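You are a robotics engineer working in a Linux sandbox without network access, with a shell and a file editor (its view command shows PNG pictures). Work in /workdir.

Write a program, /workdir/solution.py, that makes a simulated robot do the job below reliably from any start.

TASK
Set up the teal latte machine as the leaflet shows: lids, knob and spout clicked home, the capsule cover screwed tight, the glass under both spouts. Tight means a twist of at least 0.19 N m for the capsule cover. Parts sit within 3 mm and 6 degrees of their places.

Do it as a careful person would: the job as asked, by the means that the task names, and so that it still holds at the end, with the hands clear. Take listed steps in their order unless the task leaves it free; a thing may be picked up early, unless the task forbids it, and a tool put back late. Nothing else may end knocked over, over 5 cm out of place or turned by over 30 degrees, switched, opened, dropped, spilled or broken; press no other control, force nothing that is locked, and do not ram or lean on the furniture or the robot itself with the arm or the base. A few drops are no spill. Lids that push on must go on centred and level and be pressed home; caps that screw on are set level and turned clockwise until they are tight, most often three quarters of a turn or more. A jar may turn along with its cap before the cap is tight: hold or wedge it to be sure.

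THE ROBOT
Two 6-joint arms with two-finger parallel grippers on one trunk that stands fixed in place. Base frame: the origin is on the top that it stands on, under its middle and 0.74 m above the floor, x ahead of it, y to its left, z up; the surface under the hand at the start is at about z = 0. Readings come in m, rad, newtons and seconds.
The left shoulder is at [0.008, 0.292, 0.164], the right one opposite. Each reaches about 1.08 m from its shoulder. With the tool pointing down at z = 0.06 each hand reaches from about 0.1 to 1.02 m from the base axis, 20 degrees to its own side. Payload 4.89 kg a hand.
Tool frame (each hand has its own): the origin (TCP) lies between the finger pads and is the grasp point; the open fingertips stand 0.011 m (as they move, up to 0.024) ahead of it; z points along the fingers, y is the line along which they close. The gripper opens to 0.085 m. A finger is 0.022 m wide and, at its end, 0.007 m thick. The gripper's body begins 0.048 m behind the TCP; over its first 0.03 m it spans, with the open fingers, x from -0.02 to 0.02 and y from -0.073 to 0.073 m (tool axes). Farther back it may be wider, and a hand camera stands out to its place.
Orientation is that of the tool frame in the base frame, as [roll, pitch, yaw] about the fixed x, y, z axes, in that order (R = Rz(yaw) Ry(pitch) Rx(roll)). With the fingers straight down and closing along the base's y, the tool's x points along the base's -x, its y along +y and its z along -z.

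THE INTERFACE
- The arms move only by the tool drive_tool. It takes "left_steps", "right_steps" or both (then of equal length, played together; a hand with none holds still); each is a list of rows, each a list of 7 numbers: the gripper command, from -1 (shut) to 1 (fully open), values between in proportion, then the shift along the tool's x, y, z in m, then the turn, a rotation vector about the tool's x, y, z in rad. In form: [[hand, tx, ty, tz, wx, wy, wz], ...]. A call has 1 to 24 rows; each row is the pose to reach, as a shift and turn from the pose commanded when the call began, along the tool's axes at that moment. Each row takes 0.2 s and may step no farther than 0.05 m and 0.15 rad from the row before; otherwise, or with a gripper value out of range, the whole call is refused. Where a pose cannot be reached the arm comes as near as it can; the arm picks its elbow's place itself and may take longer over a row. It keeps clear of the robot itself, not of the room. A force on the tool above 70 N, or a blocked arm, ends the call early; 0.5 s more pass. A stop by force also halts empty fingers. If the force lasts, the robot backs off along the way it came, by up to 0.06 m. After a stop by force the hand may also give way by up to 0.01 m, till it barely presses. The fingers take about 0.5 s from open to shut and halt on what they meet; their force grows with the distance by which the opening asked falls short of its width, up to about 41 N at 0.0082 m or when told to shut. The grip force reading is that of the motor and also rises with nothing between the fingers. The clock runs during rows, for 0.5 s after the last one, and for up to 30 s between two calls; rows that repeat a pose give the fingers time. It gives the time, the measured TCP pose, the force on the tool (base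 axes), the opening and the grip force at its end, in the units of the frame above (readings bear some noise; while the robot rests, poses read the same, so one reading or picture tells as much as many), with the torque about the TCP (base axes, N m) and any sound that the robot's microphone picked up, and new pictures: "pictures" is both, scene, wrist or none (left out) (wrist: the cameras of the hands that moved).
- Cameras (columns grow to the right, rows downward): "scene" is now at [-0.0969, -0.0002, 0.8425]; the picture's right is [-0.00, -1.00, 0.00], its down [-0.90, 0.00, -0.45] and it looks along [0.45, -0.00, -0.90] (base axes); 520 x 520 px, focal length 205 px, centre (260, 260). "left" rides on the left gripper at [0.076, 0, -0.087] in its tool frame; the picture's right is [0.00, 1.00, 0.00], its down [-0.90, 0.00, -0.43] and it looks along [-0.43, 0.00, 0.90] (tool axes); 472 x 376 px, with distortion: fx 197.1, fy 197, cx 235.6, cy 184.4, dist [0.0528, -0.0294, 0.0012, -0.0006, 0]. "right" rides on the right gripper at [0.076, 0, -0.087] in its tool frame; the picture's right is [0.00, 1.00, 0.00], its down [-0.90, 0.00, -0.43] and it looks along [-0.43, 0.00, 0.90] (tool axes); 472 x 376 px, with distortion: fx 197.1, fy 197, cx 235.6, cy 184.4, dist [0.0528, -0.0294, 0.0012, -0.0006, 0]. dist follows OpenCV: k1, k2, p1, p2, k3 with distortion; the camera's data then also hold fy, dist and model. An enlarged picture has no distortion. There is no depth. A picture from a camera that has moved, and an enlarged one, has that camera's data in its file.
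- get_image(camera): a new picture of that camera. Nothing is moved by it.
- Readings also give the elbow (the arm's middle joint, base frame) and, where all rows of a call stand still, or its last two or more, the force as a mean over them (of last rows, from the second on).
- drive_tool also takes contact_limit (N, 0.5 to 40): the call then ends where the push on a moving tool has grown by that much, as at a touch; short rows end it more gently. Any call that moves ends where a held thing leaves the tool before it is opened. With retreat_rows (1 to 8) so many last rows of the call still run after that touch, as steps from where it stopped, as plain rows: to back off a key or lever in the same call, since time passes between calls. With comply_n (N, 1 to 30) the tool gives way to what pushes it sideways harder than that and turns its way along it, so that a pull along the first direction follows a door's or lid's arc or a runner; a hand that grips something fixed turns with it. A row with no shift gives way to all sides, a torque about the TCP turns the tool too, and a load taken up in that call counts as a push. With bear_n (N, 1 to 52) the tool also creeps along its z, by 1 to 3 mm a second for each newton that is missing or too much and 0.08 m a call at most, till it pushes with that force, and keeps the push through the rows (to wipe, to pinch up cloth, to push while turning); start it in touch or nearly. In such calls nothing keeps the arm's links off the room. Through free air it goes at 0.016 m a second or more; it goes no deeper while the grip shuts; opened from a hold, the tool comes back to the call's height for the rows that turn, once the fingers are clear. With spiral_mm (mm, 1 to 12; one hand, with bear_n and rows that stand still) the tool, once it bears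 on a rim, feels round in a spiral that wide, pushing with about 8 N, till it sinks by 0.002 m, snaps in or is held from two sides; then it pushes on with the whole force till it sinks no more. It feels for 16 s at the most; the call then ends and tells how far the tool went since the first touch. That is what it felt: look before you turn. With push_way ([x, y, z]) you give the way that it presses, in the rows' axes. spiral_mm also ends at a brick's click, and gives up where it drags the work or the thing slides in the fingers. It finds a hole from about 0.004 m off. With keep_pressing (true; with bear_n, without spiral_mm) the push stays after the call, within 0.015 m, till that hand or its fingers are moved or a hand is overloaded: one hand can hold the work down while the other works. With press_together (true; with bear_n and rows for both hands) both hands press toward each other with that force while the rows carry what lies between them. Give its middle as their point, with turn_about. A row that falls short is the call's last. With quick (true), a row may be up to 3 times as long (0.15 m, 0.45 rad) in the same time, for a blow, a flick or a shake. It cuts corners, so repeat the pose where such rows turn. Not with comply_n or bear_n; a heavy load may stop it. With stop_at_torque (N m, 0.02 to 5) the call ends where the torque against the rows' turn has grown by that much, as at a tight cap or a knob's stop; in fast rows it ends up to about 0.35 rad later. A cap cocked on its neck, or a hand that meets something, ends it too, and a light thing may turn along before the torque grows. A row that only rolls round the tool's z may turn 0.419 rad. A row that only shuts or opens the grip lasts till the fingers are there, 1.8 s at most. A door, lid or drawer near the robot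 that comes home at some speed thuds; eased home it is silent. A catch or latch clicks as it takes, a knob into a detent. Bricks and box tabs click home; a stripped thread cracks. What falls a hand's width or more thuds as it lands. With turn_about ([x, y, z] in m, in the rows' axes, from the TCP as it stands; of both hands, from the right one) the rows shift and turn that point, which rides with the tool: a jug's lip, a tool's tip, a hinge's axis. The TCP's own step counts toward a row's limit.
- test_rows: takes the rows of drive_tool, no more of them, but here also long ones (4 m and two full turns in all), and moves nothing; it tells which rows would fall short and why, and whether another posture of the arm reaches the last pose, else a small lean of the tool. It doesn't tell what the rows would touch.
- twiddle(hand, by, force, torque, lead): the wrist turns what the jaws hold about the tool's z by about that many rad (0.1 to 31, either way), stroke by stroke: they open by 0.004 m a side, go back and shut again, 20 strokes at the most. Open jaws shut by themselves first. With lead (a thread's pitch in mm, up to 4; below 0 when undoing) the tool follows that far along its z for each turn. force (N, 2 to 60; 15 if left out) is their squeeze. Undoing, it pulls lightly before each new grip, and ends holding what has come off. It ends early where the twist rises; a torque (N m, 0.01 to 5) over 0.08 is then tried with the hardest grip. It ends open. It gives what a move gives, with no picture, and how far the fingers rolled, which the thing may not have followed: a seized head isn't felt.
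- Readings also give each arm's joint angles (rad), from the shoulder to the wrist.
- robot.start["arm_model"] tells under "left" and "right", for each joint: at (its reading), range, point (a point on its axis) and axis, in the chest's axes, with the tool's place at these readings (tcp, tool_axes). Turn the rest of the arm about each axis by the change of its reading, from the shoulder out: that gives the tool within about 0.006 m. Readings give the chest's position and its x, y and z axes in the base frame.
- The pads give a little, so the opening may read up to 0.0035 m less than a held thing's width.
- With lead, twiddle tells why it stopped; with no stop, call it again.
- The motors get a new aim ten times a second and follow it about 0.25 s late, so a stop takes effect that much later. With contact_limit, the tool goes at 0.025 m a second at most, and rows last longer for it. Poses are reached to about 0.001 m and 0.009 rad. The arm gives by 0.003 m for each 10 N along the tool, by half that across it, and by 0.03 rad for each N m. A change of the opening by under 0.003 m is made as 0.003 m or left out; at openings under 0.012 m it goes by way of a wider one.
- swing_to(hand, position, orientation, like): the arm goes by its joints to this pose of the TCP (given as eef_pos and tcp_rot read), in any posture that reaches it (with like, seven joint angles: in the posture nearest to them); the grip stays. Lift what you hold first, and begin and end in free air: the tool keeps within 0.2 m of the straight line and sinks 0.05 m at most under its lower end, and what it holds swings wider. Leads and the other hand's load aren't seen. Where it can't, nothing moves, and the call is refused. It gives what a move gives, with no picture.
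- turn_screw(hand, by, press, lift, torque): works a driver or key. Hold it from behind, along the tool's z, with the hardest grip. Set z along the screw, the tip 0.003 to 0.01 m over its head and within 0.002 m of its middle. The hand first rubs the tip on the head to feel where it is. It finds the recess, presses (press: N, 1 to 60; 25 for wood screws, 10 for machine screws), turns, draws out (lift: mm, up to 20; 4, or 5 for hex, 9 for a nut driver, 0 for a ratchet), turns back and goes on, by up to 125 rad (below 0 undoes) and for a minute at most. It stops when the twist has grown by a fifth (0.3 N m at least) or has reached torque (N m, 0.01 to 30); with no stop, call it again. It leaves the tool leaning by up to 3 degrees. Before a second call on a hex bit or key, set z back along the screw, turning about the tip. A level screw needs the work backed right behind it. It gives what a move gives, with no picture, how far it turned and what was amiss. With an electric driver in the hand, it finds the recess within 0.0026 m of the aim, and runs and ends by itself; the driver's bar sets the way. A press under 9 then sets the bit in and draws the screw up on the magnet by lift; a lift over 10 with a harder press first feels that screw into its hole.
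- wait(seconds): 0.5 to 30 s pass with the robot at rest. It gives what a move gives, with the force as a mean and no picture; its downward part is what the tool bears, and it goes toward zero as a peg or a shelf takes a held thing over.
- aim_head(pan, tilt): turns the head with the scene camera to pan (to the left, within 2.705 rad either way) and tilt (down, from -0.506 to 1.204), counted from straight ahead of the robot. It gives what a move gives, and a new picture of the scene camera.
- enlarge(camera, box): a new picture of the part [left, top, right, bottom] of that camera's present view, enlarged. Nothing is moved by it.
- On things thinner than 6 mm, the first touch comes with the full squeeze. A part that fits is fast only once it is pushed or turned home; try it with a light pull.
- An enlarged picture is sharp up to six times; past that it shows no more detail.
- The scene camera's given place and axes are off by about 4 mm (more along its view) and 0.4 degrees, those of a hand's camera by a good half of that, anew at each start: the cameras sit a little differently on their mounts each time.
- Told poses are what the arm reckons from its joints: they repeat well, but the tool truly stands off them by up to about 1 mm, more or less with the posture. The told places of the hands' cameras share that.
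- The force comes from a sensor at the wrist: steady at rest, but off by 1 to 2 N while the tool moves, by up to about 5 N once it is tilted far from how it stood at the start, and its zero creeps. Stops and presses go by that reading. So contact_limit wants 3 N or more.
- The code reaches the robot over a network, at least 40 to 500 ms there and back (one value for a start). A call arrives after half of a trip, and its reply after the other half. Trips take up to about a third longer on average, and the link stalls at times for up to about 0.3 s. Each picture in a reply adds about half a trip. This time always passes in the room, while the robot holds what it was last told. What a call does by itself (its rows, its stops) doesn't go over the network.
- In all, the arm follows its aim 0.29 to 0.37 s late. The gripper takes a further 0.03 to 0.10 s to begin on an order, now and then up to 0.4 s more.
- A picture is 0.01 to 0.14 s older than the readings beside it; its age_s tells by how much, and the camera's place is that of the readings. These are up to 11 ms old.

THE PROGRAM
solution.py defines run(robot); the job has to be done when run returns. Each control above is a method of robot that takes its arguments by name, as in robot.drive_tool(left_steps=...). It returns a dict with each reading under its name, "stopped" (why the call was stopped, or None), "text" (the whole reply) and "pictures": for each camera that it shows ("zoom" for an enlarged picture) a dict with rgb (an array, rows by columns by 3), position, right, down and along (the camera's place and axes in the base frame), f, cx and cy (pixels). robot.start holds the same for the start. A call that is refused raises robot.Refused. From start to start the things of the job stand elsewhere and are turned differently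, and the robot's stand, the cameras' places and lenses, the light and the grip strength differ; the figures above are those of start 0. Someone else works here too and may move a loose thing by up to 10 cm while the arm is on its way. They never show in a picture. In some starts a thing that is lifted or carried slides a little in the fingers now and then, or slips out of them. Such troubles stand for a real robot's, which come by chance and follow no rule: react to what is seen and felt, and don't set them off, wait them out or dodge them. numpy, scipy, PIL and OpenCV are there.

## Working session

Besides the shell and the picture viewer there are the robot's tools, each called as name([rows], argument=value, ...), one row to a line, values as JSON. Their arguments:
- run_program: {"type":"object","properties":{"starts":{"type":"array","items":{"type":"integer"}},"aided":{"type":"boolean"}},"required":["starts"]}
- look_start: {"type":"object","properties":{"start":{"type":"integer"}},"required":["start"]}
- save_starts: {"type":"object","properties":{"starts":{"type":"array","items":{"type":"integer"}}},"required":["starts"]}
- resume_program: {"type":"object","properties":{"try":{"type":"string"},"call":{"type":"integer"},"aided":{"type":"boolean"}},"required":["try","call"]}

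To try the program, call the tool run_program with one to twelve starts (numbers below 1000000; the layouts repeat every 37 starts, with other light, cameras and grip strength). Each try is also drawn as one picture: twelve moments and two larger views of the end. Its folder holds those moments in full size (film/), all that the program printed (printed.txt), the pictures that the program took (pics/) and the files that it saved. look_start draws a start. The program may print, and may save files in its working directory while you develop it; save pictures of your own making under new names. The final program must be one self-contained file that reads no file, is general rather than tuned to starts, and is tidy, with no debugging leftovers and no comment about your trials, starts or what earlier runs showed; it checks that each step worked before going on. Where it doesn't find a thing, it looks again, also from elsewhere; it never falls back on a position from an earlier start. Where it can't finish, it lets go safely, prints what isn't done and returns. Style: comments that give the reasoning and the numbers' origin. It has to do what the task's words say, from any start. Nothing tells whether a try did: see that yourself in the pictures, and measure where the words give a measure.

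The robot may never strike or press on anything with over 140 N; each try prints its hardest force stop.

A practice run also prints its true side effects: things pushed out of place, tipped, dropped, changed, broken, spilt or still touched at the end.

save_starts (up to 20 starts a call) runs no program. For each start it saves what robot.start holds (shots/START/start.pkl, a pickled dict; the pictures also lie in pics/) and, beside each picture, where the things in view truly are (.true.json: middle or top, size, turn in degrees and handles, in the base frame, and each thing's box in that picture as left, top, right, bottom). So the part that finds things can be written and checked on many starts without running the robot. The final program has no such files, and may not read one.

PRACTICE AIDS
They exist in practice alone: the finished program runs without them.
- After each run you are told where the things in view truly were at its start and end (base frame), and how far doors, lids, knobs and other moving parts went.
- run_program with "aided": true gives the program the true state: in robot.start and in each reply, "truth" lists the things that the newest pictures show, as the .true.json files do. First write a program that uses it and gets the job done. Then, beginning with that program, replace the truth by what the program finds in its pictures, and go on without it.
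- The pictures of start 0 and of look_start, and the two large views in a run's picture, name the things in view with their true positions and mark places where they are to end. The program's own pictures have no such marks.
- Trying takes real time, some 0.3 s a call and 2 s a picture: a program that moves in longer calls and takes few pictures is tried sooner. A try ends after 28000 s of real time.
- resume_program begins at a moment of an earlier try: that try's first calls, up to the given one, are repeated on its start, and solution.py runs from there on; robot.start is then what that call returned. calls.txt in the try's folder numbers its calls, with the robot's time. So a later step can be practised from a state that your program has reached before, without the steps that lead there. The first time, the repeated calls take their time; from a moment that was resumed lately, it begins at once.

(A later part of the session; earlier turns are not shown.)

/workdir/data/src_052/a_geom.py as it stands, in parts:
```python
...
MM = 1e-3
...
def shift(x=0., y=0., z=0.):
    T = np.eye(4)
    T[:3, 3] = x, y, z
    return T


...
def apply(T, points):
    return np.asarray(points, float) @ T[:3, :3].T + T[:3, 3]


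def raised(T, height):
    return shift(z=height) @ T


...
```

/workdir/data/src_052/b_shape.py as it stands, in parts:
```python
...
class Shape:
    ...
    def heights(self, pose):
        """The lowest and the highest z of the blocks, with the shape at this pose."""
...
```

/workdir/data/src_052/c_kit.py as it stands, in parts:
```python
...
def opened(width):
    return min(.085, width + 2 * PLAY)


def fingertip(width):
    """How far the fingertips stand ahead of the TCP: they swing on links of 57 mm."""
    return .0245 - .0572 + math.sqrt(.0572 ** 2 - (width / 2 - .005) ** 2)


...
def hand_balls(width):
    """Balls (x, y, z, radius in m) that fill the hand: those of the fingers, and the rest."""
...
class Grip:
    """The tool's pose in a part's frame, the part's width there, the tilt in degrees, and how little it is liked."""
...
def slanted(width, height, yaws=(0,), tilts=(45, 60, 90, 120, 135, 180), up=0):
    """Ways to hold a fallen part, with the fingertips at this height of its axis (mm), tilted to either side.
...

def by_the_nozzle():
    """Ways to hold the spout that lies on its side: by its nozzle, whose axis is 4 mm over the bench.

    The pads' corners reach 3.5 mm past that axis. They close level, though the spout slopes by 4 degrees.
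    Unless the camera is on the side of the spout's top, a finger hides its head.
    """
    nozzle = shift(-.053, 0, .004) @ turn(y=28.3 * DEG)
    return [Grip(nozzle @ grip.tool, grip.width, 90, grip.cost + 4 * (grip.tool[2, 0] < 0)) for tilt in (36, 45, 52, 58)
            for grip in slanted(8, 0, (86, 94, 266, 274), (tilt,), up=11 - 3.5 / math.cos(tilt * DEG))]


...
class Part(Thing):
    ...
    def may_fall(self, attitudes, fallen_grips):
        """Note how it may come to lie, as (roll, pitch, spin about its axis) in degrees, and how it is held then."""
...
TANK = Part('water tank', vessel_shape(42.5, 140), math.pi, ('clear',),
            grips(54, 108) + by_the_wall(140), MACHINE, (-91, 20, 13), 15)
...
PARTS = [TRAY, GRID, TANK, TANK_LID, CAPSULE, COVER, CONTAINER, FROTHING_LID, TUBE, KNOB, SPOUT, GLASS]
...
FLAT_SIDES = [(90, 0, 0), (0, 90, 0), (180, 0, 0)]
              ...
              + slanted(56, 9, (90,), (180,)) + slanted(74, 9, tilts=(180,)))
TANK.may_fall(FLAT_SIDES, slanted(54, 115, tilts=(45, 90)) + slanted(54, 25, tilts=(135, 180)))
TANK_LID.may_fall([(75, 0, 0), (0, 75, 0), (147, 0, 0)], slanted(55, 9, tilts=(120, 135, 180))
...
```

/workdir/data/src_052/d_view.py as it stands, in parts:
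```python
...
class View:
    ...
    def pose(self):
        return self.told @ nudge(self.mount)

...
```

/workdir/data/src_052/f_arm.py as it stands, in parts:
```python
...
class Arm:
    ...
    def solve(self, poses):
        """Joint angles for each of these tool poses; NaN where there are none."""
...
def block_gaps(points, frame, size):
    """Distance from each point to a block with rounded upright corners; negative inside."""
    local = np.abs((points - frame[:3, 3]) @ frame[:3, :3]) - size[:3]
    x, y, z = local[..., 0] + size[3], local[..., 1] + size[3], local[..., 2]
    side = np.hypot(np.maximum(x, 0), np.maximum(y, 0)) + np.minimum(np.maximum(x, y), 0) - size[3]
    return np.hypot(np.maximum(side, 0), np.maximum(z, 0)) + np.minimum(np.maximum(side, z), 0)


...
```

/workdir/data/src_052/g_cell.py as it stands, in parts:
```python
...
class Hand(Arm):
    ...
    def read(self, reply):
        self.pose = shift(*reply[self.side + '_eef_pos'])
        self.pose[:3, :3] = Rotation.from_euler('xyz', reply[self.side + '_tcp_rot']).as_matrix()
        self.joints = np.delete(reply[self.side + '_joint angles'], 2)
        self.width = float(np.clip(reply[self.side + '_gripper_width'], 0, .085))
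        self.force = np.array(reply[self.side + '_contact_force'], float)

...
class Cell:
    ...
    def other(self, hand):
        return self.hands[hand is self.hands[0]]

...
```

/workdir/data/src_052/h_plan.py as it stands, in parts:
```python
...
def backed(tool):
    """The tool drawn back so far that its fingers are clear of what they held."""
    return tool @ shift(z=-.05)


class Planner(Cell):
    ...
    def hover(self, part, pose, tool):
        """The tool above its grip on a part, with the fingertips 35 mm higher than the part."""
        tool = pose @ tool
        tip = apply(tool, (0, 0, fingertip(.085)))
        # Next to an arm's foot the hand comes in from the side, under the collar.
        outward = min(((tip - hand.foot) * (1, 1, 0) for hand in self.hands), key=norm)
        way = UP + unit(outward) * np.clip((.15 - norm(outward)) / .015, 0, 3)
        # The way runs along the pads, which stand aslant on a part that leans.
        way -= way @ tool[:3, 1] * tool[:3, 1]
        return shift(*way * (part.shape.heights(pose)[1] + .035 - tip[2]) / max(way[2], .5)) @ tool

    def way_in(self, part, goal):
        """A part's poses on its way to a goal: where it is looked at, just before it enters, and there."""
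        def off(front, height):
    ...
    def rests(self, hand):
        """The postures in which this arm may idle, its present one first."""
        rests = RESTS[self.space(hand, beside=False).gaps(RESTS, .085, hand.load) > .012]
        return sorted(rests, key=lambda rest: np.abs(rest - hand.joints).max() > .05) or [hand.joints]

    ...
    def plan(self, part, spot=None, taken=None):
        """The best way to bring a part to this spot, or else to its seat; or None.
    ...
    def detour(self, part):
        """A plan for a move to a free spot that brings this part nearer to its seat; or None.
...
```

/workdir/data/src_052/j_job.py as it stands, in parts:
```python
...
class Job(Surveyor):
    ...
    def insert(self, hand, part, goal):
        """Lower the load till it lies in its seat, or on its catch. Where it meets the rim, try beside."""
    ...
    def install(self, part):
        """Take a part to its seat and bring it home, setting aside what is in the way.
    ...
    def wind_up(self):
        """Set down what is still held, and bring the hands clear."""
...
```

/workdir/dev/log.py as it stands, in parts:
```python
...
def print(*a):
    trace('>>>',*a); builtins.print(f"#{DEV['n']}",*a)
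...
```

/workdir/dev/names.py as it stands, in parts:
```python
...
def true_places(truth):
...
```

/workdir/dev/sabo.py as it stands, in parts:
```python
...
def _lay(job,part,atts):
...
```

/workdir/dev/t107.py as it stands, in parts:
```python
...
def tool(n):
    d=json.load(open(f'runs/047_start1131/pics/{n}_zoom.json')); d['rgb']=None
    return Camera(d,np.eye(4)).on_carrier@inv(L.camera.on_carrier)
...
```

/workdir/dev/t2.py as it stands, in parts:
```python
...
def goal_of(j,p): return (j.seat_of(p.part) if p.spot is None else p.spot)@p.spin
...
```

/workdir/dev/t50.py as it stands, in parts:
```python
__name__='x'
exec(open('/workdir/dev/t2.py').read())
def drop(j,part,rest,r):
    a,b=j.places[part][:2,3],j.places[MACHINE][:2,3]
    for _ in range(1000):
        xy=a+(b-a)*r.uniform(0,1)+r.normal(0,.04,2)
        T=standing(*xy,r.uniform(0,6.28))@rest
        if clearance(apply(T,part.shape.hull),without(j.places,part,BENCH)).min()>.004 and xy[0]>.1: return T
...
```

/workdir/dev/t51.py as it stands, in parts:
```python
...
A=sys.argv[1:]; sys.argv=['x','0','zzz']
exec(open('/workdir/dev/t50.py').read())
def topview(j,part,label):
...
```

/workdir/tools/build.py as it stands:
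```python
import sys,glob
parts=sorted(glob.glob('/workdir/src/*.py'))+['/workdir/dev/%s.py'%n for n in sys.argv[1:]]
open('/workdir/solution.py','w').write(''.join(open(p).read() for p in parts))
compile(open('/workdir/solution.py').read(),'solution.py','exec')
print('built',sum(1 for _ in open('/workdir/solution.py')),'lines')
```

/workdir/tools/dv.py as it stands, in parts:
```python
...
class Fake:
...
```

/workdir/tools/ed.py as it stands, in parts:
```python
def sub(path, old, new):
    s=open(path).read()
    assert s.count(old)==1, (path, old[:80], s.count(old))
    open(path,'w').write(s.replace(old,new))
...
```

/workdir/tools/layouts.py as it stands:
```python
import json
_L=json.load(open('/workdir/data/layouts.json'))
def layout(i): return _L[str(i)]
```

```bash
cd /workdir && python3 - <<'E'
import sys; sys.path.insert(0,'tools')
from ed import sub
sub('src/c_kit.py','''def by_the_nozzle():''','''def by_the_mouth():
    """Ways to hold the tank that lies on a long wall, and is then as wide as the open jaws: by a short wall.

    At this slant and 13 mm deep, the finger in its mouth clears the upper and the lower wall by over 3 mm.
    """
    return [Grip(shift(x=side * 41.25 * MM) @ grip.tool, grip.width, grip.tilt, 2 + 4 * (grip.tool[2, 0] > 0))
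            for side in (1, -1) for grip in slanted(2.5, 114, (90,), (45,), up=-18.4)]


def by_the_nozzle():''')
sub('src/c_kit.py','''TANK.may_fall(FLAT_SIDES, slanted(54, 115, tilts=(45, 90)) + slanted(54, 25, tilts=(135, 180)))''',
'''TANK.may_fall(FLAT_SIDES, slanted(54, 115, tilts=(45, 90)) + slanted(54, 25, tilts=(135, 180)) + by_the_mouth())''')
sub('src/h_plan.py','''        way -= way @ tool[:3, 1] * tool[:3, 1]
''','''        way -= way @ tool[:3, 1] * tool[:3, 1]
        # A finger gets into the mouth of the tank that lies on a long wall only along itself.
        if part is TANK and abs(pose[2, 1]) > .7:
            way = -tool[:3, 2]
''')
E
cat > dev/t121.py <<'E'
exec(open('/workdir/tools/dv.py').read())
for g in by_the_mouth():
    print('tip',apply(g.tool,(0,0,fingertip(g.width)))*1e3,'z',g.tool[:3,2],'x',g.tool[:3,0],g.cost,g.seen_from_above)
    # gap of the hand to the long walls
    for w in (opened(g.width),g.width):
        f,b=hand_balls(w); B=np.vstack([f,b]); P=apply(g.tool,B[:,:3])
        print('   ',[round(1e3*(block_gaps(P,shift(0,s*.02575,.07),np.array([42.5,1.25,70,0])*MM)-B[:,3]).min(),1) for s in (1,-1)])
E
python3 dev/t121.py; time python3 dev/t50.py 10 "water tank"; cat dev/cases1.py | head -20; sed -n 80,170p dev/log.py | grep -n "_run" 
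```

```text
tip [ 41.25 -13.01 127.01] z [-0.   -0.71 -0.71] x [-0.   -0.71  0.71] 6 True
    [np.float64(0.9), np.float64(5.1)]
    [np.float64(0.9), np.float64(5.2)]
tip [ 41.25  13.01 127.01] z [ 0.    0.71 -0.71] x [-0.   -0.71 -0.71] 2 False
    [np.float64(5.1), np.float64(0.9)]
    [np.float64(5.2), np.float64(0.9)]
tip [-41.25 -13.01 127.01] z [-0.   -0.71 -0.71] x [-0.   -0.71  0.71] 6 True
    [np.float64(0.9), np.float64(5.1)]
    [np.float64(0.9), np.float64(5.2)]
tip [-41.25  13.01 127.01] z [ 0.    0.71 -0.71] x [-0.   -0.71 -0.71] 2 False
    [np.float64(5.1), np.float64(0.9)]
    [np.float64(5.2), np.float64(0.9)]
water tank     fall 0 lean 90: NONE(29mm 0s) NONE(11mm 0s) seat(9mm 0s) NONE(59mm 0s) NONE(17mm 0s) NONE(11mm 0s) seat(32mm 0s) NONE(20mm 0s) NONE(14mm 0s) NONE(12mm 0s)
water tank     fall 1 lean 90: 90>seat(36mm 4s) 90>seat(20mm 3s) 0>seat(10mm 1s) 90>seat(58mm 2s) seat(9mm 11s) 90>0>seat(17mm 7s) 90>0>seat(9mm 4s) 90>seat(9mm 8s) glass>90>seat(76mm 7s) 90>seat(32mm 2s)
water tank     fall 2 lean 180: 90>NONE(30mm 6s) 180>90>NONE(40mm 10s) 90>0>seat(31mm 4s) 90>NONE(46mm 6s) 90>NONE(16mm 4s) 90>90>seat(62mm 4s) 90>0>seat(66mm 5s) 90>NONE(110mm 10s) 90>0>seat(40mm 2s) 90>90>0>seat(34mm 8s)
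MILK=[CONTAINER,FROTHING_LID,TUBE,KNOB,SPOUT]
SIDE,HEAD=(0,90,0),(0,180,0)
CASES={0:(MILK,{KNOB:[SIDE],SPOUT:[(90,0,4.3)]}),
 1:([CAPSULE,COVER],{CAPSULE:[(0,105.7,0)],COVER:[(0,90,45)]}),
 2:(MILK[:2]+[SPOUT],{FROTHING_LID:[SIDE],SPOUT:60}),
 3:(MILK,{KNOB:[SIDE,HEAD],SPOUT:[(-90,0,-4.3)]}),
 4:([CAPSULE,COVER],{CAPSULE:[(0,105.7,0),HEAD],COVER:[(0,90,90),(0,150,90)]}),
 5:([TRAY,GRID,GLASS],{GLASS:[(0,86,0)],TRAY:[(90,0,0)]}),
 6:([TANK,TANK_LID,CONTAINER],{TANK_LID:[(112,0,0)],CONTAINER:[SIDE]}),
 7:([TRAY,GRID,GLASS],{GLASS:[(0,86,0),HEAD],GRID:[(105,0,0)]}),
 8:(MILK,{FROTHING_LID:[SIDE,(180,0,0)],TUBE:60,SPOUT:60}),
 9:([TRAY,TANK,TANK_LID],{TRAY:[(90,0,0),(180,0,0)],TANK:[SIDE],TANK_LID:80}),
}
50:_run=run
53:    try: _run(_Robot(robot))
real	1m53.583s
user	1m40.652s
sys	0m0.398s
```

```bash
cd /workdir && head -12 dev/t2.py; cat > dev/t122.py <<'E'
__name__='x'
exec(open('/workdir/dev/t2.py').read())
src=open('/workdir/dev/t50.py').read(); exec(src[src.index('def drop'):src.index('names=')])
part=TANK; k=2; rest=TANK.falls[2][0]
if len(sys.argv)>1: TANK.fallen_grips=TANK.fallen_grips[:-4]
for seed in (0,3,4):
    r=np.random.default_rng(seed*100+k); i=(seed*5+k)%12
    j=Job(Fake(0)); j.places.update(true_places(layout(i).values()))
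    for q in PARTS[:PARTS.index(part)]: j.places[q]=j.places[q.host]@q.seat; j.seated.append(q)
    for h in j.hands: h.joints=j.rests(h)[0]
    j.places[part]=drop(j,part,rest,r); j.dropped.add(part)
    for _ in range(5):
        p=j.plan(part) or j.detour(part)
        if not p: print('NONE'); break
        G=goal_of(j,p); j.other(p.hand).joints=p.rest; p.hand.joints=p.hand.solve(backed(G@p.tool))[0]; j.places[p.part]=G
        print(seed,p.part.name,p.hand.side,p.grip.width,p.grip.tilt,G[2,:3],G[:3,3],G[:2,2])
        if p.spot is None: break
E
python3 dev/t122.py; echo old; python3 dev/t122.py old; nproc
```

```text
exec(open('/workdir/tools/dv.py').read())
from layouts import layout
import time
def goal_of(j,p): return (j.seat_of(p.part) if p.spot is None else p.spot)@p.spin
def show(j,part,p,t,tag=''):
    G=goal_of(j,p); T=G@p.tool; m=inv(j.places[MACHINE])@T
    print(f'  {tag}{part.name:15s} cost {p.cost:5.1f} {p.hand.side:5s} rest {p.rest[0]/DEG:4.0f},{p.rest[1]:.1f} tilt {math.asin(T[2,0])/-DEG:4.0f} w {p.grip.width*1e3:.0f} cam dir {yaw_of(m)/DEG:5.0f} goal {G[:2,3]*1e3} t {time.time()-t:.1f}')
def play(j,quiet=False):
    notes=[]
    for h in j.hands: h.joints=j.rests(h)[0]
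    for part in PARTS:
        for _ in range(6):
0 water tank left 0.054 135 [-1.  0.  0.] [0.47 0.33 0.04] [0.72 0.69]
NONE
3 water tank left 0.054 135 [ 1. -0.  0.] [0.47 0.35 0.04] [0.67 0.74]
NONE
4 water tank left 0.054 135 [-1.  0.  0.] [0.36 0.39 0.04] [0.02 1.  ]
NONE
old
0 water tank left 0.054 135 [-1.  0.  0.] [0.47 0.33 0.04] [0.72 0.69]
NONE
3 water tank left 0.054 135 [ 1. -0.  0.] [0.47 0.35 0.04] [0.67 0.74]
NONE
4 water tank left 0.054 135 [-1.  0.  0.] [0.36 0.39 0.04] [0.02 1.  ]
NONE
2
```

```bash
cd /workdir && python3 - <<'E'
import sys; sys.path.insert(0,'tools')
from ed import sub
sub('src/c_kit.py','slanted(2.5, 114, (90,), (45,), up=-18.4)','slanted(2.5, 115.5, (90,), (40,), up=-16.3)')
import json
for t in json.load(open('/workdir/shots/3/pics/000_scene.true.json')):
    if 'tank' in t['name']: print(t)
E
python3 dev/t121.py | head -3
cat > dev/cases3.py <<'E'

STRADDLE=slanted(85,115,(90,),(45,90))+slanted(85,70,(90,),(90,))
MOUTH=TANK.fallen_grips[-4:]; BASE=TANK.fallen_grips[:-4]
_hover=Job.hover
def _hv(self,part,pose,tool):
    if part is TANK and abs(tool[0,3])<.02:
        t=pose@tool; tip=apply(t,(0,0,fingertip(.085)))
        return raised(t,part.shape.heights(pose)[1]+.035-tip[2])
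    return _hover(self,part,pose,tool)
Job.hover=_hv
def _run(robot):
    job=Job(robot)
    TANK.fallen_grips=BASE+MOUTH
    _lay(job,TANK,[(90,0,0)])
    TANK.fallen_grips=BASE+STRADDLE
    _g=Job.grasp
    def g(self,plan):
        DEV['all']=True
        try: _g(self,plan)
        finally: DEV['all']=False
    Job.grasp=g
    try: job.install(TANK)
    except Trouble as trouble: print('Giving up',trouble)
    job.wind_up()
E
python3 tools/build.py names log sabo cases3
```

```text
tip [ 41.25  12.49 125.98] z [ 0.    0.64 -0.77] x [-0.   -0.77 -0.64] 2 False
    [np.float64(5.0), np.float64(3.1)]
    [np.float64(5.0), np.float64(3.2)]
built 2902 linesTraceback (most recent call last):
  File "<stdin>", line 6, in <module>
TypeError: string indices must be integers, not 'str'
```

run_program(starts=[3,6,9], aided=true)

```text
start 3: the program ran to its end; ended at 152 s after 64 calls; force stops 0; side effects: lm tank is still touched; picture: runs/054_start3/film.png
truly, at the start (base frame, m): teal latte machine middle [0.373, 0.084, 0.092], turned -93.0 degrees; small drip tray middle [0.455, 0.301, 0.012], turned -48.0 degrees; drip grid middle [0.201, 0.177, 0.007], turned -137.0 degrees; tall water tank middle [0.545, 0.469, 0.07], turned 26.0 degrees; purple coffee capsule middle [0.085, 0.22, 0.013], turned 44.0 degrees; short milk container middle [0.518, -0.206, 0.048], turned -8.0 degrees; suction tube middle [0.259, -0.203, 0.069], turned -120.0 degrees; latte glass middle [0.378, 0.516, 0.038], turned -31.0 degrees; water tank lid middle [0.365, 0.409, 0.013], turned -94.0 degrees; capsule cover middle [0.313, 0.308, 0.023], turned 151.0 degrees; frothing lid middle [0.386, -0.233, 0.015], turned 95.0 degrees; froth knob middle [0.402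, -0.15, 0.011], turned -21.0 degrees; milk spout middle [0.295, -0.141, 0.038], turned -120.0 degrees; leaflet middle [0.624, 0.08, 0.233], turned -90.0 degrees; drying block middle [0.282, -0.163, 0.018], turned -120.0 degrees; letter d middle [0.443, -0.396, 0.038], turned -90.0 degrees
truly, at the end (base frame, m): teal latte machine middle [0.373, 0.084, 0.092], turned -93.0 degrees; small drip tray middle [0.455, 0.301, 0.012], turned -48.0 degrees; drip grid middle [0.201, 0.177, 0.007], turned -137.0 degrees; tall water tank middle [0.545, 0.468, 0.108], turned 25.0 degrees; purple coffee capsule middle [0.085, 0.22, 0.013], turned 44.0 degrees; short milk container middle [0.518, -0.206, 0.048], turned -8.0 degrees; suction tube middle [0.259, -0.203, 0.069], turned -120.0 degrees; latte glass middle [0.378, 0.516, 0.038], turned -31.0 degrees; water tank lid middle [0.365, 0.409, 0.013], turned -94.0 degrees; capsule cover middle [0.313, 0.308, 0.023], turned 151.0 degrees; frothing lid middle [0.386, -0.233, 0.015], turned 95.0 degrees; froth knob middle [0.402, -0.15, 0.011], turned -21.0 degrees; milk spout middle [0.295, -0.141, 0.038], turned -120.0 degrees; letter d middle [0.443, -0.396, 0.038], turned -90.0 degrees; letter h middle [0.387, -0.396, 0.038], turned -90.0 degrees; letter e middle [0.443, -0.442, 0.038], turned -90.0 degrees
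Traceback (most recent call last):
  File "solution.py", line 2804, in run
    try: _run(_Robot(robot))
         ~~~~^^^^^^^^^^^^^^^
  File "solution.py", line 2892, in _run
    _lay(job,TANK,[(90,0,0)])
    ~~~~^^^^^^^^^^^^^^^^^^^^^
  File "solution.py", line 2859, in _lay
    job.take(plan); job.hand_on(plan,0)
    ~~~~~~~~^^^^^^
  File "solution.py", line 2842, in _take_and_spill
    tilt=DEV['spill'].pop(plan.part,None)
         ~~~^^^^^^^^^
KeyError: 'spill'

off: 12
calls 64 time 151 cpu 55

start 6: the program ran to its end; ended at 178 s after 69 calls; force stops 0; side effects: lm tank is still touched; picture: runs/054_start6/film.png
truly, at the start (base frame, m): teal latte machine middle [0.395, 0.083, 0.092], turned -90.0 degrees; small drip tray middle [0.231, 0.304, 0.012], turned 171.0 degrees; drip grid middle [0.216, 0.191, 0.007], turned -106.0 degrees; tall water tank middle [0.4, 0.317, 0.07], turned 168.0 degrees; purple coffee capsule middle [0.206, -0.183, 0.013], turned 61.0 degrees; short milk container middle [0.438, -0.155, 0.048], turned 18.0 degrees; suction tube middle [0.308, -0.223, 0.069], turned -81.0 degrees; latte glass middle [0.239, 0.1, 0.038], turned 100.0 degrees; water tank lid middle [0.476, 0.439, 0.013], turned 4.0 degrees; capsule cover middle [0.154, 0.083, 0.023], turned 56.0 degrees; frothing lid middle [0.156, -0.03, 0.015], turned 43.0 degrees; froth knob middle [0.376, -0.26, 0.011], turned 161.0 degrees; milk spout middle [0.297, -0.151, 0.038], turned -81.0 degrees; leaflet middle [0.624, 0.08, 0.233], turned -90.0 degrees; letter d middle [0.443, -0.396, 0.038], turned -90.0 degrees; letter h middle [0.387, -0.396, 0.038], turned -90.0 degrees
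truly, at the end (base frame, m): teal latte machine middle [0.395, 0.083, 0.092], turned -90.0 degrees; small drip tray middle [0.231, 0.304, 0.012], turned 171.0 degrees; drip grid middle [0.216, 0.191, 0.007], turned -106.0 degrees; tall water tank middle [0.399, 0.316, 0.108], turned 168.0 degrees; purple coffee capsule middle [0.206, -0.183, 0.013], turned 61.0 degrees; short milk container middle [0.438, -0.155, 0.048], turned 18.0 degrees; suction tube middle [0.308, -0.223, 0.069], turned -81.0 degrees; latte glass middle [0.239, 0.1, 0.038], turned 100.0 degrees; water tank lid middle [0.476, 0.439, 0.013], turned 4.0 degrees; capsule cover middle [0.154, 0.083, 0.023], turned 56.0 degrees; frothing lid middle [0.156, -0.03, 0.015], turned 43.0 degrees; froth knob middle [0.376, -0.26, 0.011], turned 161.0 degrees; milk spout middle [0.297, -0.151, 0.038], turned -81.0 degrees; leaflet middle [0.624, 0.08, 0.233], turned -90.0 degrees; letter d middle [0.443, -0.396, 0.038], turned -90.0 degrees; letter h middle [0.387, -0.396, 0.038], turned -90.0 degrees
Traceback (most recent call last):
  File "solution.py", line 2804, in run
    try: _run(_Robot(robot))
         ~~~~^^^^^^^^^^^^^^^
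  File "solution.py", line 2892, in _run
    _lay(job,TANK,[(90,0,0)])
    ~~~~^^^^^^^^^^^^^^^^^^^^^
  File "solution.py", line 2859, in _lay
    job.take(plan); job.hand_on(plan,0)
    ~~~~~~~~^^^^^^
  File "solution.py", line 2842, in _take_and_spill
    tilt=DEV['spill'].pop(plan.part,None)
         ~~~^^^^^^^^^
KeyError: 'spill'

off: 12
calls 69 time 178 cpu 54

start 9: the program ran to its end; ended at 147 s after 55 calls; force stops 0; side effects: lm tank is still touched; picture: runs/054_start9/film.png
truly, at the start (base frame, m): teal latte machine middle [0.421, -0.066, 0.092], turned -90.0 degrees; small drip tray middle [0.142, 0.161, 0.012], turned -168.0 degrees; drip grid middle [0.252, -0.001, 0.007], turned -113.0 degrees; tall water tank middle [0.398, 0.177, 0.07], turned -93.0 degrees; purple coffee capsule middle [0.259, -0.126, 0.013], turned 157.0 degrees; short milk container middle [0.49, -0.362, 0.048], turned -57.0 degrees; suction tube middle [0.24, -0.307, 0.069], turned -106.0 degrees; latte glass middle [0.308, 0.164, 0.038], turned -48.0 degrees; water tank lid middle [0.533, 0.257, 0.013], turned 139.0 degrees; capsule cover middle [0.12, -0.108, 0.023], turned 82.0 degrees; frothing lid middle [0.355, -0.293, 0.015], turned 88.0 degrees; froth knob middle [0.141, -0.011, 0.011], turned -64.0 degrees; milk spout middle [0.26, -0.237, 0.038], turned -106.0 degrees; leaflet middle [0.624, -0.07, 0.233], turned -90.0 degrees; letter d middle [0.443, -0.546, 0.038], turned -90.0 degrees; letter e middle [0.443, -0.592, 0.038], turned -90.0 degrees
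truly, at the end (base frame, m): teal latte machine middle [0.421, -0.066, 0.092], turned -90.0 degrees; small drip tray middle [0.142, 0.161, 0.012], turned -168.0 degrees; drip grid middle [0.252, -0.001, 0.007], turned -113.0 degrees; tall water tank middle [0.398, 0.175, 0.108], turned -94.0 degrees; purple coffee capsule middle [0.259, -0.126, 0.013], turned 157.0 degrees; short milk container middle [0.49, -0.362, 0.048], turned -57.0 degrees; suction tube middle [0.24, -0.307, 0.069], turned -106.0 degrees; latte glass middle [0.308, 0.164, 0.038], turned -48.0 degrees; water tank lid middle [0.533, 0.257, 0.013], turned 139.0 degrees; capsule cover middle [0.12, -0.108, 0.023], turned 82.0 degrees; frothing lid middle [0.355, -0.293, 0.015], turned 88.0 degrees; froth knob middle [0.141, -0.011, 0.011], turned -64.0 degrees; milk spout middle [0.26, -0.237, 0.038], turned -106.0 degrees; leaflet middle [0.624, -0.07, 0.233], turned -90.0 degrees; drying block middle [0.253, -0.262, 0.018], turned -106.0 degrees; letter d middle [0.443, -0.546, 0.038], turned -90.0 degrees
Traceback (most recent call last):
  File "solution.py", line 2804, in run
    try: _run(_Robot(robot))
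         ~~~~^^^^^^^^^^^^^^^
  File "solution.py", line 2892, in _run
    _lay(job,TANK,[(90,0,0)])
    ~~~~^^^^^^^^^^^^^^^^^^^^^
  File "solution.py", line 2859, in _lay
    job.take(plan); job.hand_on(plan,0)
    ~~~~~~~~^^^^^^
  File "solution.py", line 2842, in _take_and_spill
    tilt=DEV['spill'].pop(plan.part,None)
         ~~~^^^^^^^^^
KeyError: 'spill'

off: 12
calls 55 time 145 cpu 56
```

```bash
cd /workdir && sed -i "s/^    job=Job(robot)$/    job=Job(robot); DEV['spill']={}/" dev/cases3.py && python3 tools/build.py names log sabo cases3 && grep -o '"name": "tall water tank"[^}]*' shots/3/pics/000_scene.true.json | head -2
```

```text
built 2902 lines
"name": "tall water tank", "centre": [0.545, 0.469, 0.07], "size": [0.085, 0.054, 0.14], "yaw": 26.0, "tilt": 0, "foot_top_z": [0.0, 0.14], "box": [175, 203, 197, 241]
```

run_program(starts=[3,6,9], aided=true)

```text
start 3: the program ran to its end; ended at 234 s after 102 calls; force stops 0; side effects: none; picture: runs/055_start3/film.png
truly, at the start (base frame, m): teal latte machine middle [0.373, 0.084, 0.092], turned -93.0 degrees; small drip tray middle [0.455, 0.301, 0.012], turned -48.0 degrees; drip grid middle [0.201, 0.177, 0.007], turned -137.0 degrees; tall water tank middle [0.545, 0.469, 0.07], turned 26.0 degrees; purple coffee capsule middle [0.085, 0.22, 0.013], turned 44.0 degrees; short milk container middle [0.518, -0.206, 0.048], turned -8.0 degrees; suction tube middle [0.259, -0.203, 0.069], turned -120.0 degrees; latte glass middle [0.378, 0.516, 0.038], turned -31.0 degrees; water tank lid middle [0.365, 0.409, 0.013], turned -94.0 degrees; capsule cover middle [0.313, 0.308, 0.023], turned 151.0 degrees; frothing lid middle [0.386, -0.233, 0.015], turned 95.0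 degrees; froth knob middle [0.402, -0.15, 0.011], turned -21.0 degrees; milk spout middle [0.295, -0.141, 0.038], turned -120.0 degrees; leaflet middle [0.624, 0.08, 0.233], turned -90.0 degrees; drying block middle [0.282, -0.163, 0.018], turned -120.0 degrees; letter d middle [0.443, -0.396, 0.038], turned -90.0 degrees
truly, at the end (base frame, m): teal latte machine middle [0.373, 0.084, 0.092], turned -93.0 degrees; small drip tray middle [0.455, 0.301, 0.012], turned -48.0 degrees; drip grid middle [0.201, 0.177, 0.007], turned -137.0 degrees; tall water tank middle [0.52, 0.459, 0.027], turned 132.0 degrees; purple coffee capsule middle [0.085, 0.22, 0.013], turned 44.0 degrees; short milk container middle [0.518, -0.206, 0.048], turned -8.0 degrees; suction tube middle [0.259, -0.203, 0.069], turned -120.0 degrees; latte glass middle [0.378, 0.516, 0.038], turned -31.0 degrees; water tank lid middle [0.365, 0.409, 0.013], turned -94.0 degrees; capsule cover middle [0.313, 0.308, 0.023], turned 151.0 degrees; frothing lid middle [0.386, -0.233, 0.015], turned 95.0 degrees; froth knob middle [0.402, -0.15, 0.011], turned -21.0 degrees; milk spout middle [0.295, -0.141, 0.038], turned -120.0 degrees; leaflet middle [0.624, 0.08, 0.233], turned -90.0 degrees; letter d middle [0.443, -0.396, 0.038], turned -90.0 degrees; letter h middle [0.387, -0.396, 0.038], turned -90.0 degrees
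#74 LAID water tank [0.52, 0.459, 0.027] 90
#98 Trouble: the water tank lies otherwise than it seemed.
off: 12
calls 102 time 234 cpu 81

start 6: the program ran to its end; ended at 298 s after 130 calls; force stops 0; side effects: none; picture: runs/055_start6/film.png
truly, at the start (base frame, m): teal latte machine middle [0.395, 0.083, 0.092], turned -90.0 degrees; small drip tray middle [0.231, 0.304, 0.012], turned 171.0 degrees; drip grid middle [0.216, 0.191, 0.007], turned -106.0 degrees; tall water tank middle [0.4, 0.317, 0.07], turned 168.0 degrees; purple coffee capsule middle [0.206, -0.183, 0.013], turned 61.0 degrees; short milk container middle [0.438, -0.155, 0.048], turned 18.0 degrees; suction tube middle [0.308, -0.223, 0.069], turned -81.0 degrees; latte glass middle [0.239, 0.1, 0.038], turned 100.0 degrees; water tank lid middle [0.476, 0.439, 0.013], turned 4.0 degrees; capsule cover middle [0.154, 0.083, 0.023], turned 56.0 degrees; frothing lid middle [0.156, -0.03, 0.015], turned 43.0 degrees; froth knob middle [0.376, -0.26, 0.011], turned 161.0 degrees; milk spout middle [0.297, -0.151, 0.038], turned -81.0 degrees; leaflet middle [0.624, 0.08, 0.233], turned -90.0 degrees; letter d middle [0.443, -0.396, 0.038], turned -90.0 degrees; letter h middle [0.387, -0.396, 0.038], turned -90.0 degrees
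truly, at the end (base frame, m): teal latte machine middle [0.395, 0.083, 0.092], turned -90.0 degrees; small drip tray middle [0.231, 0.304, 0.012], turned 171.0 degrees; drip grid middle [0.216, 0.191, 0.007], turned -106.0 degrees; tall water tank middle [0.34, 0.4, 0.07], turned 91.0 degrees; purple coffee capsule middle [0.206, -0.183, 0.013], turned 61.0 degrees; short milk container middle [0.438, -0.155, 0.048], turned 18.0 degrees; suction tube middle [0.308, -0.223, 0.069], turned -81.0 degrees; latte glass middle [0.239, 0.1, 0.038], turned 100.0 degrees; water tank lid middle [0.476, 0.439, 0.013], turned 4.0 degrees; capsule cover middle [0.154, 0.083, 0.023], turned 56.0 degrees; frothing lid middle [0.156, -0.03, 0.015], turned 43.0 degrees; froth knob middle [0.376, -0.26, 0.011], turned 161.0 degrees; milk spout middle [0.297, -0.151, 0.038], turned -81.0 degrees; leaflet middle [0.624, 0.08, 0.233], turned -90.0 degrees; letter d middle [0.443, -0.396, 0.038], turned -90.0 degrees; letter h middle [0.387, -0.396, 0.038], turned -90.0 degrees
#73 LAID water tank [0.318, 0.46, 0.027] 90
off: 12
calls 130 time 297 cpu 115

start 9: the program ran to its end; ended at 190 s after 80 calls; force stops 0; side effects: none; picture: runs/055_start9/film.png
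truly, at the start (base frame, m): teal latte machine middle [0.421, -0.066, 0.092], turned -90.0 degrees; small drip tray middle [0.142, 0.161, 0.012], turned -168.0 degrees; drip grid middle [0.252, -0.001, 0.007], turned -113.0 degrees; tall water tank middle [0.398, 0.177, 0.07], turned -93.0 degrees; purple coffee capsule middle [0.259, -0.126, 0.013], turned 157.0 degrees; short milk container middle [0.49, -0.362, 0.048], turned -57.0 degrees; suction tube middle [0.24, -0.307, 0.069], turned -106.0 degrees; latte glass middle [0.308, 0.164, 0.038], turned -48.0 degrees; water tank lid middle [0.533, 0.257, 0.013], turned 139.0 degrees; capsule cover middle [0.12, -0.108, 0.023], turned 82.0 degrees; frothing lid middle [0.355, -0.293, 0.015], turned 88.0 degrees; froth knob middle [0.141, -0.011, 0.011], turned -64.0 degrees; milk spout middle [0.26, -0.237, 0.038], turned -106.0 degrees; leaflet middle [0.624, -0.07, 0.233], turned -90.0 degrees; letter d middle [0.443, -0.546, 0.038], turned -90.0 degrees; letter e middle [0.443, -0.592, 0.038], turned -90.0 degrees
truly, at the end (base frame, m): teal latte machine middle [0.421, -0.066, 0.092], turned -90.0 degrees; small drip tray middle [0.142, 0.161, 0.012], turned -168.0 degrees; drip grid middle [0.252, -0.001, 0.007], turned -113.0 degrees; tall water tank middle [0.381, 0.379, 0.027], turned 0.0 degrees; purple coffee capsule middle [0.259, -0.126, 0.013], turned 157.0 degrees; short milk container middle [0.49, -0.362, 0.048], turned -57.0 degrees; suction tube middle [0.24, -0.307, 0.069], turned -106.0 degrees; latte glass middle [0.308, 0.164, 0.038], turned -48.0 degrees; water tank lid middle [0.533, 0.257, 0.013], turned 139.0 degrees; capsule cover middle [0.12, -0.108, 0.023], turned 82.0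 degrees; frothing lid middle [0.355, -0.293, 0.015], turned 88.0 degrees; froth knob middle [0.141, -0.011, 0.011], turned -64.0 degrees; milk spout middle [0.26, -0.237, 0.038], turned -106.0 degrees; leaflet middle [0.624, -0.07, 0.233], turned -90.0 degrees; drying block middle [0.253, -0.262, 0.018], turned -106.0 degrees; letter d middle [0.443, -0.546, 0.038], turned -90.0 degrees
#64 LAID water tank [0.381, 0.379, 0.027] 90
#79 Giving up the water tank could not be fitted
off: 12
calls 80 time 172 cpu 67
```

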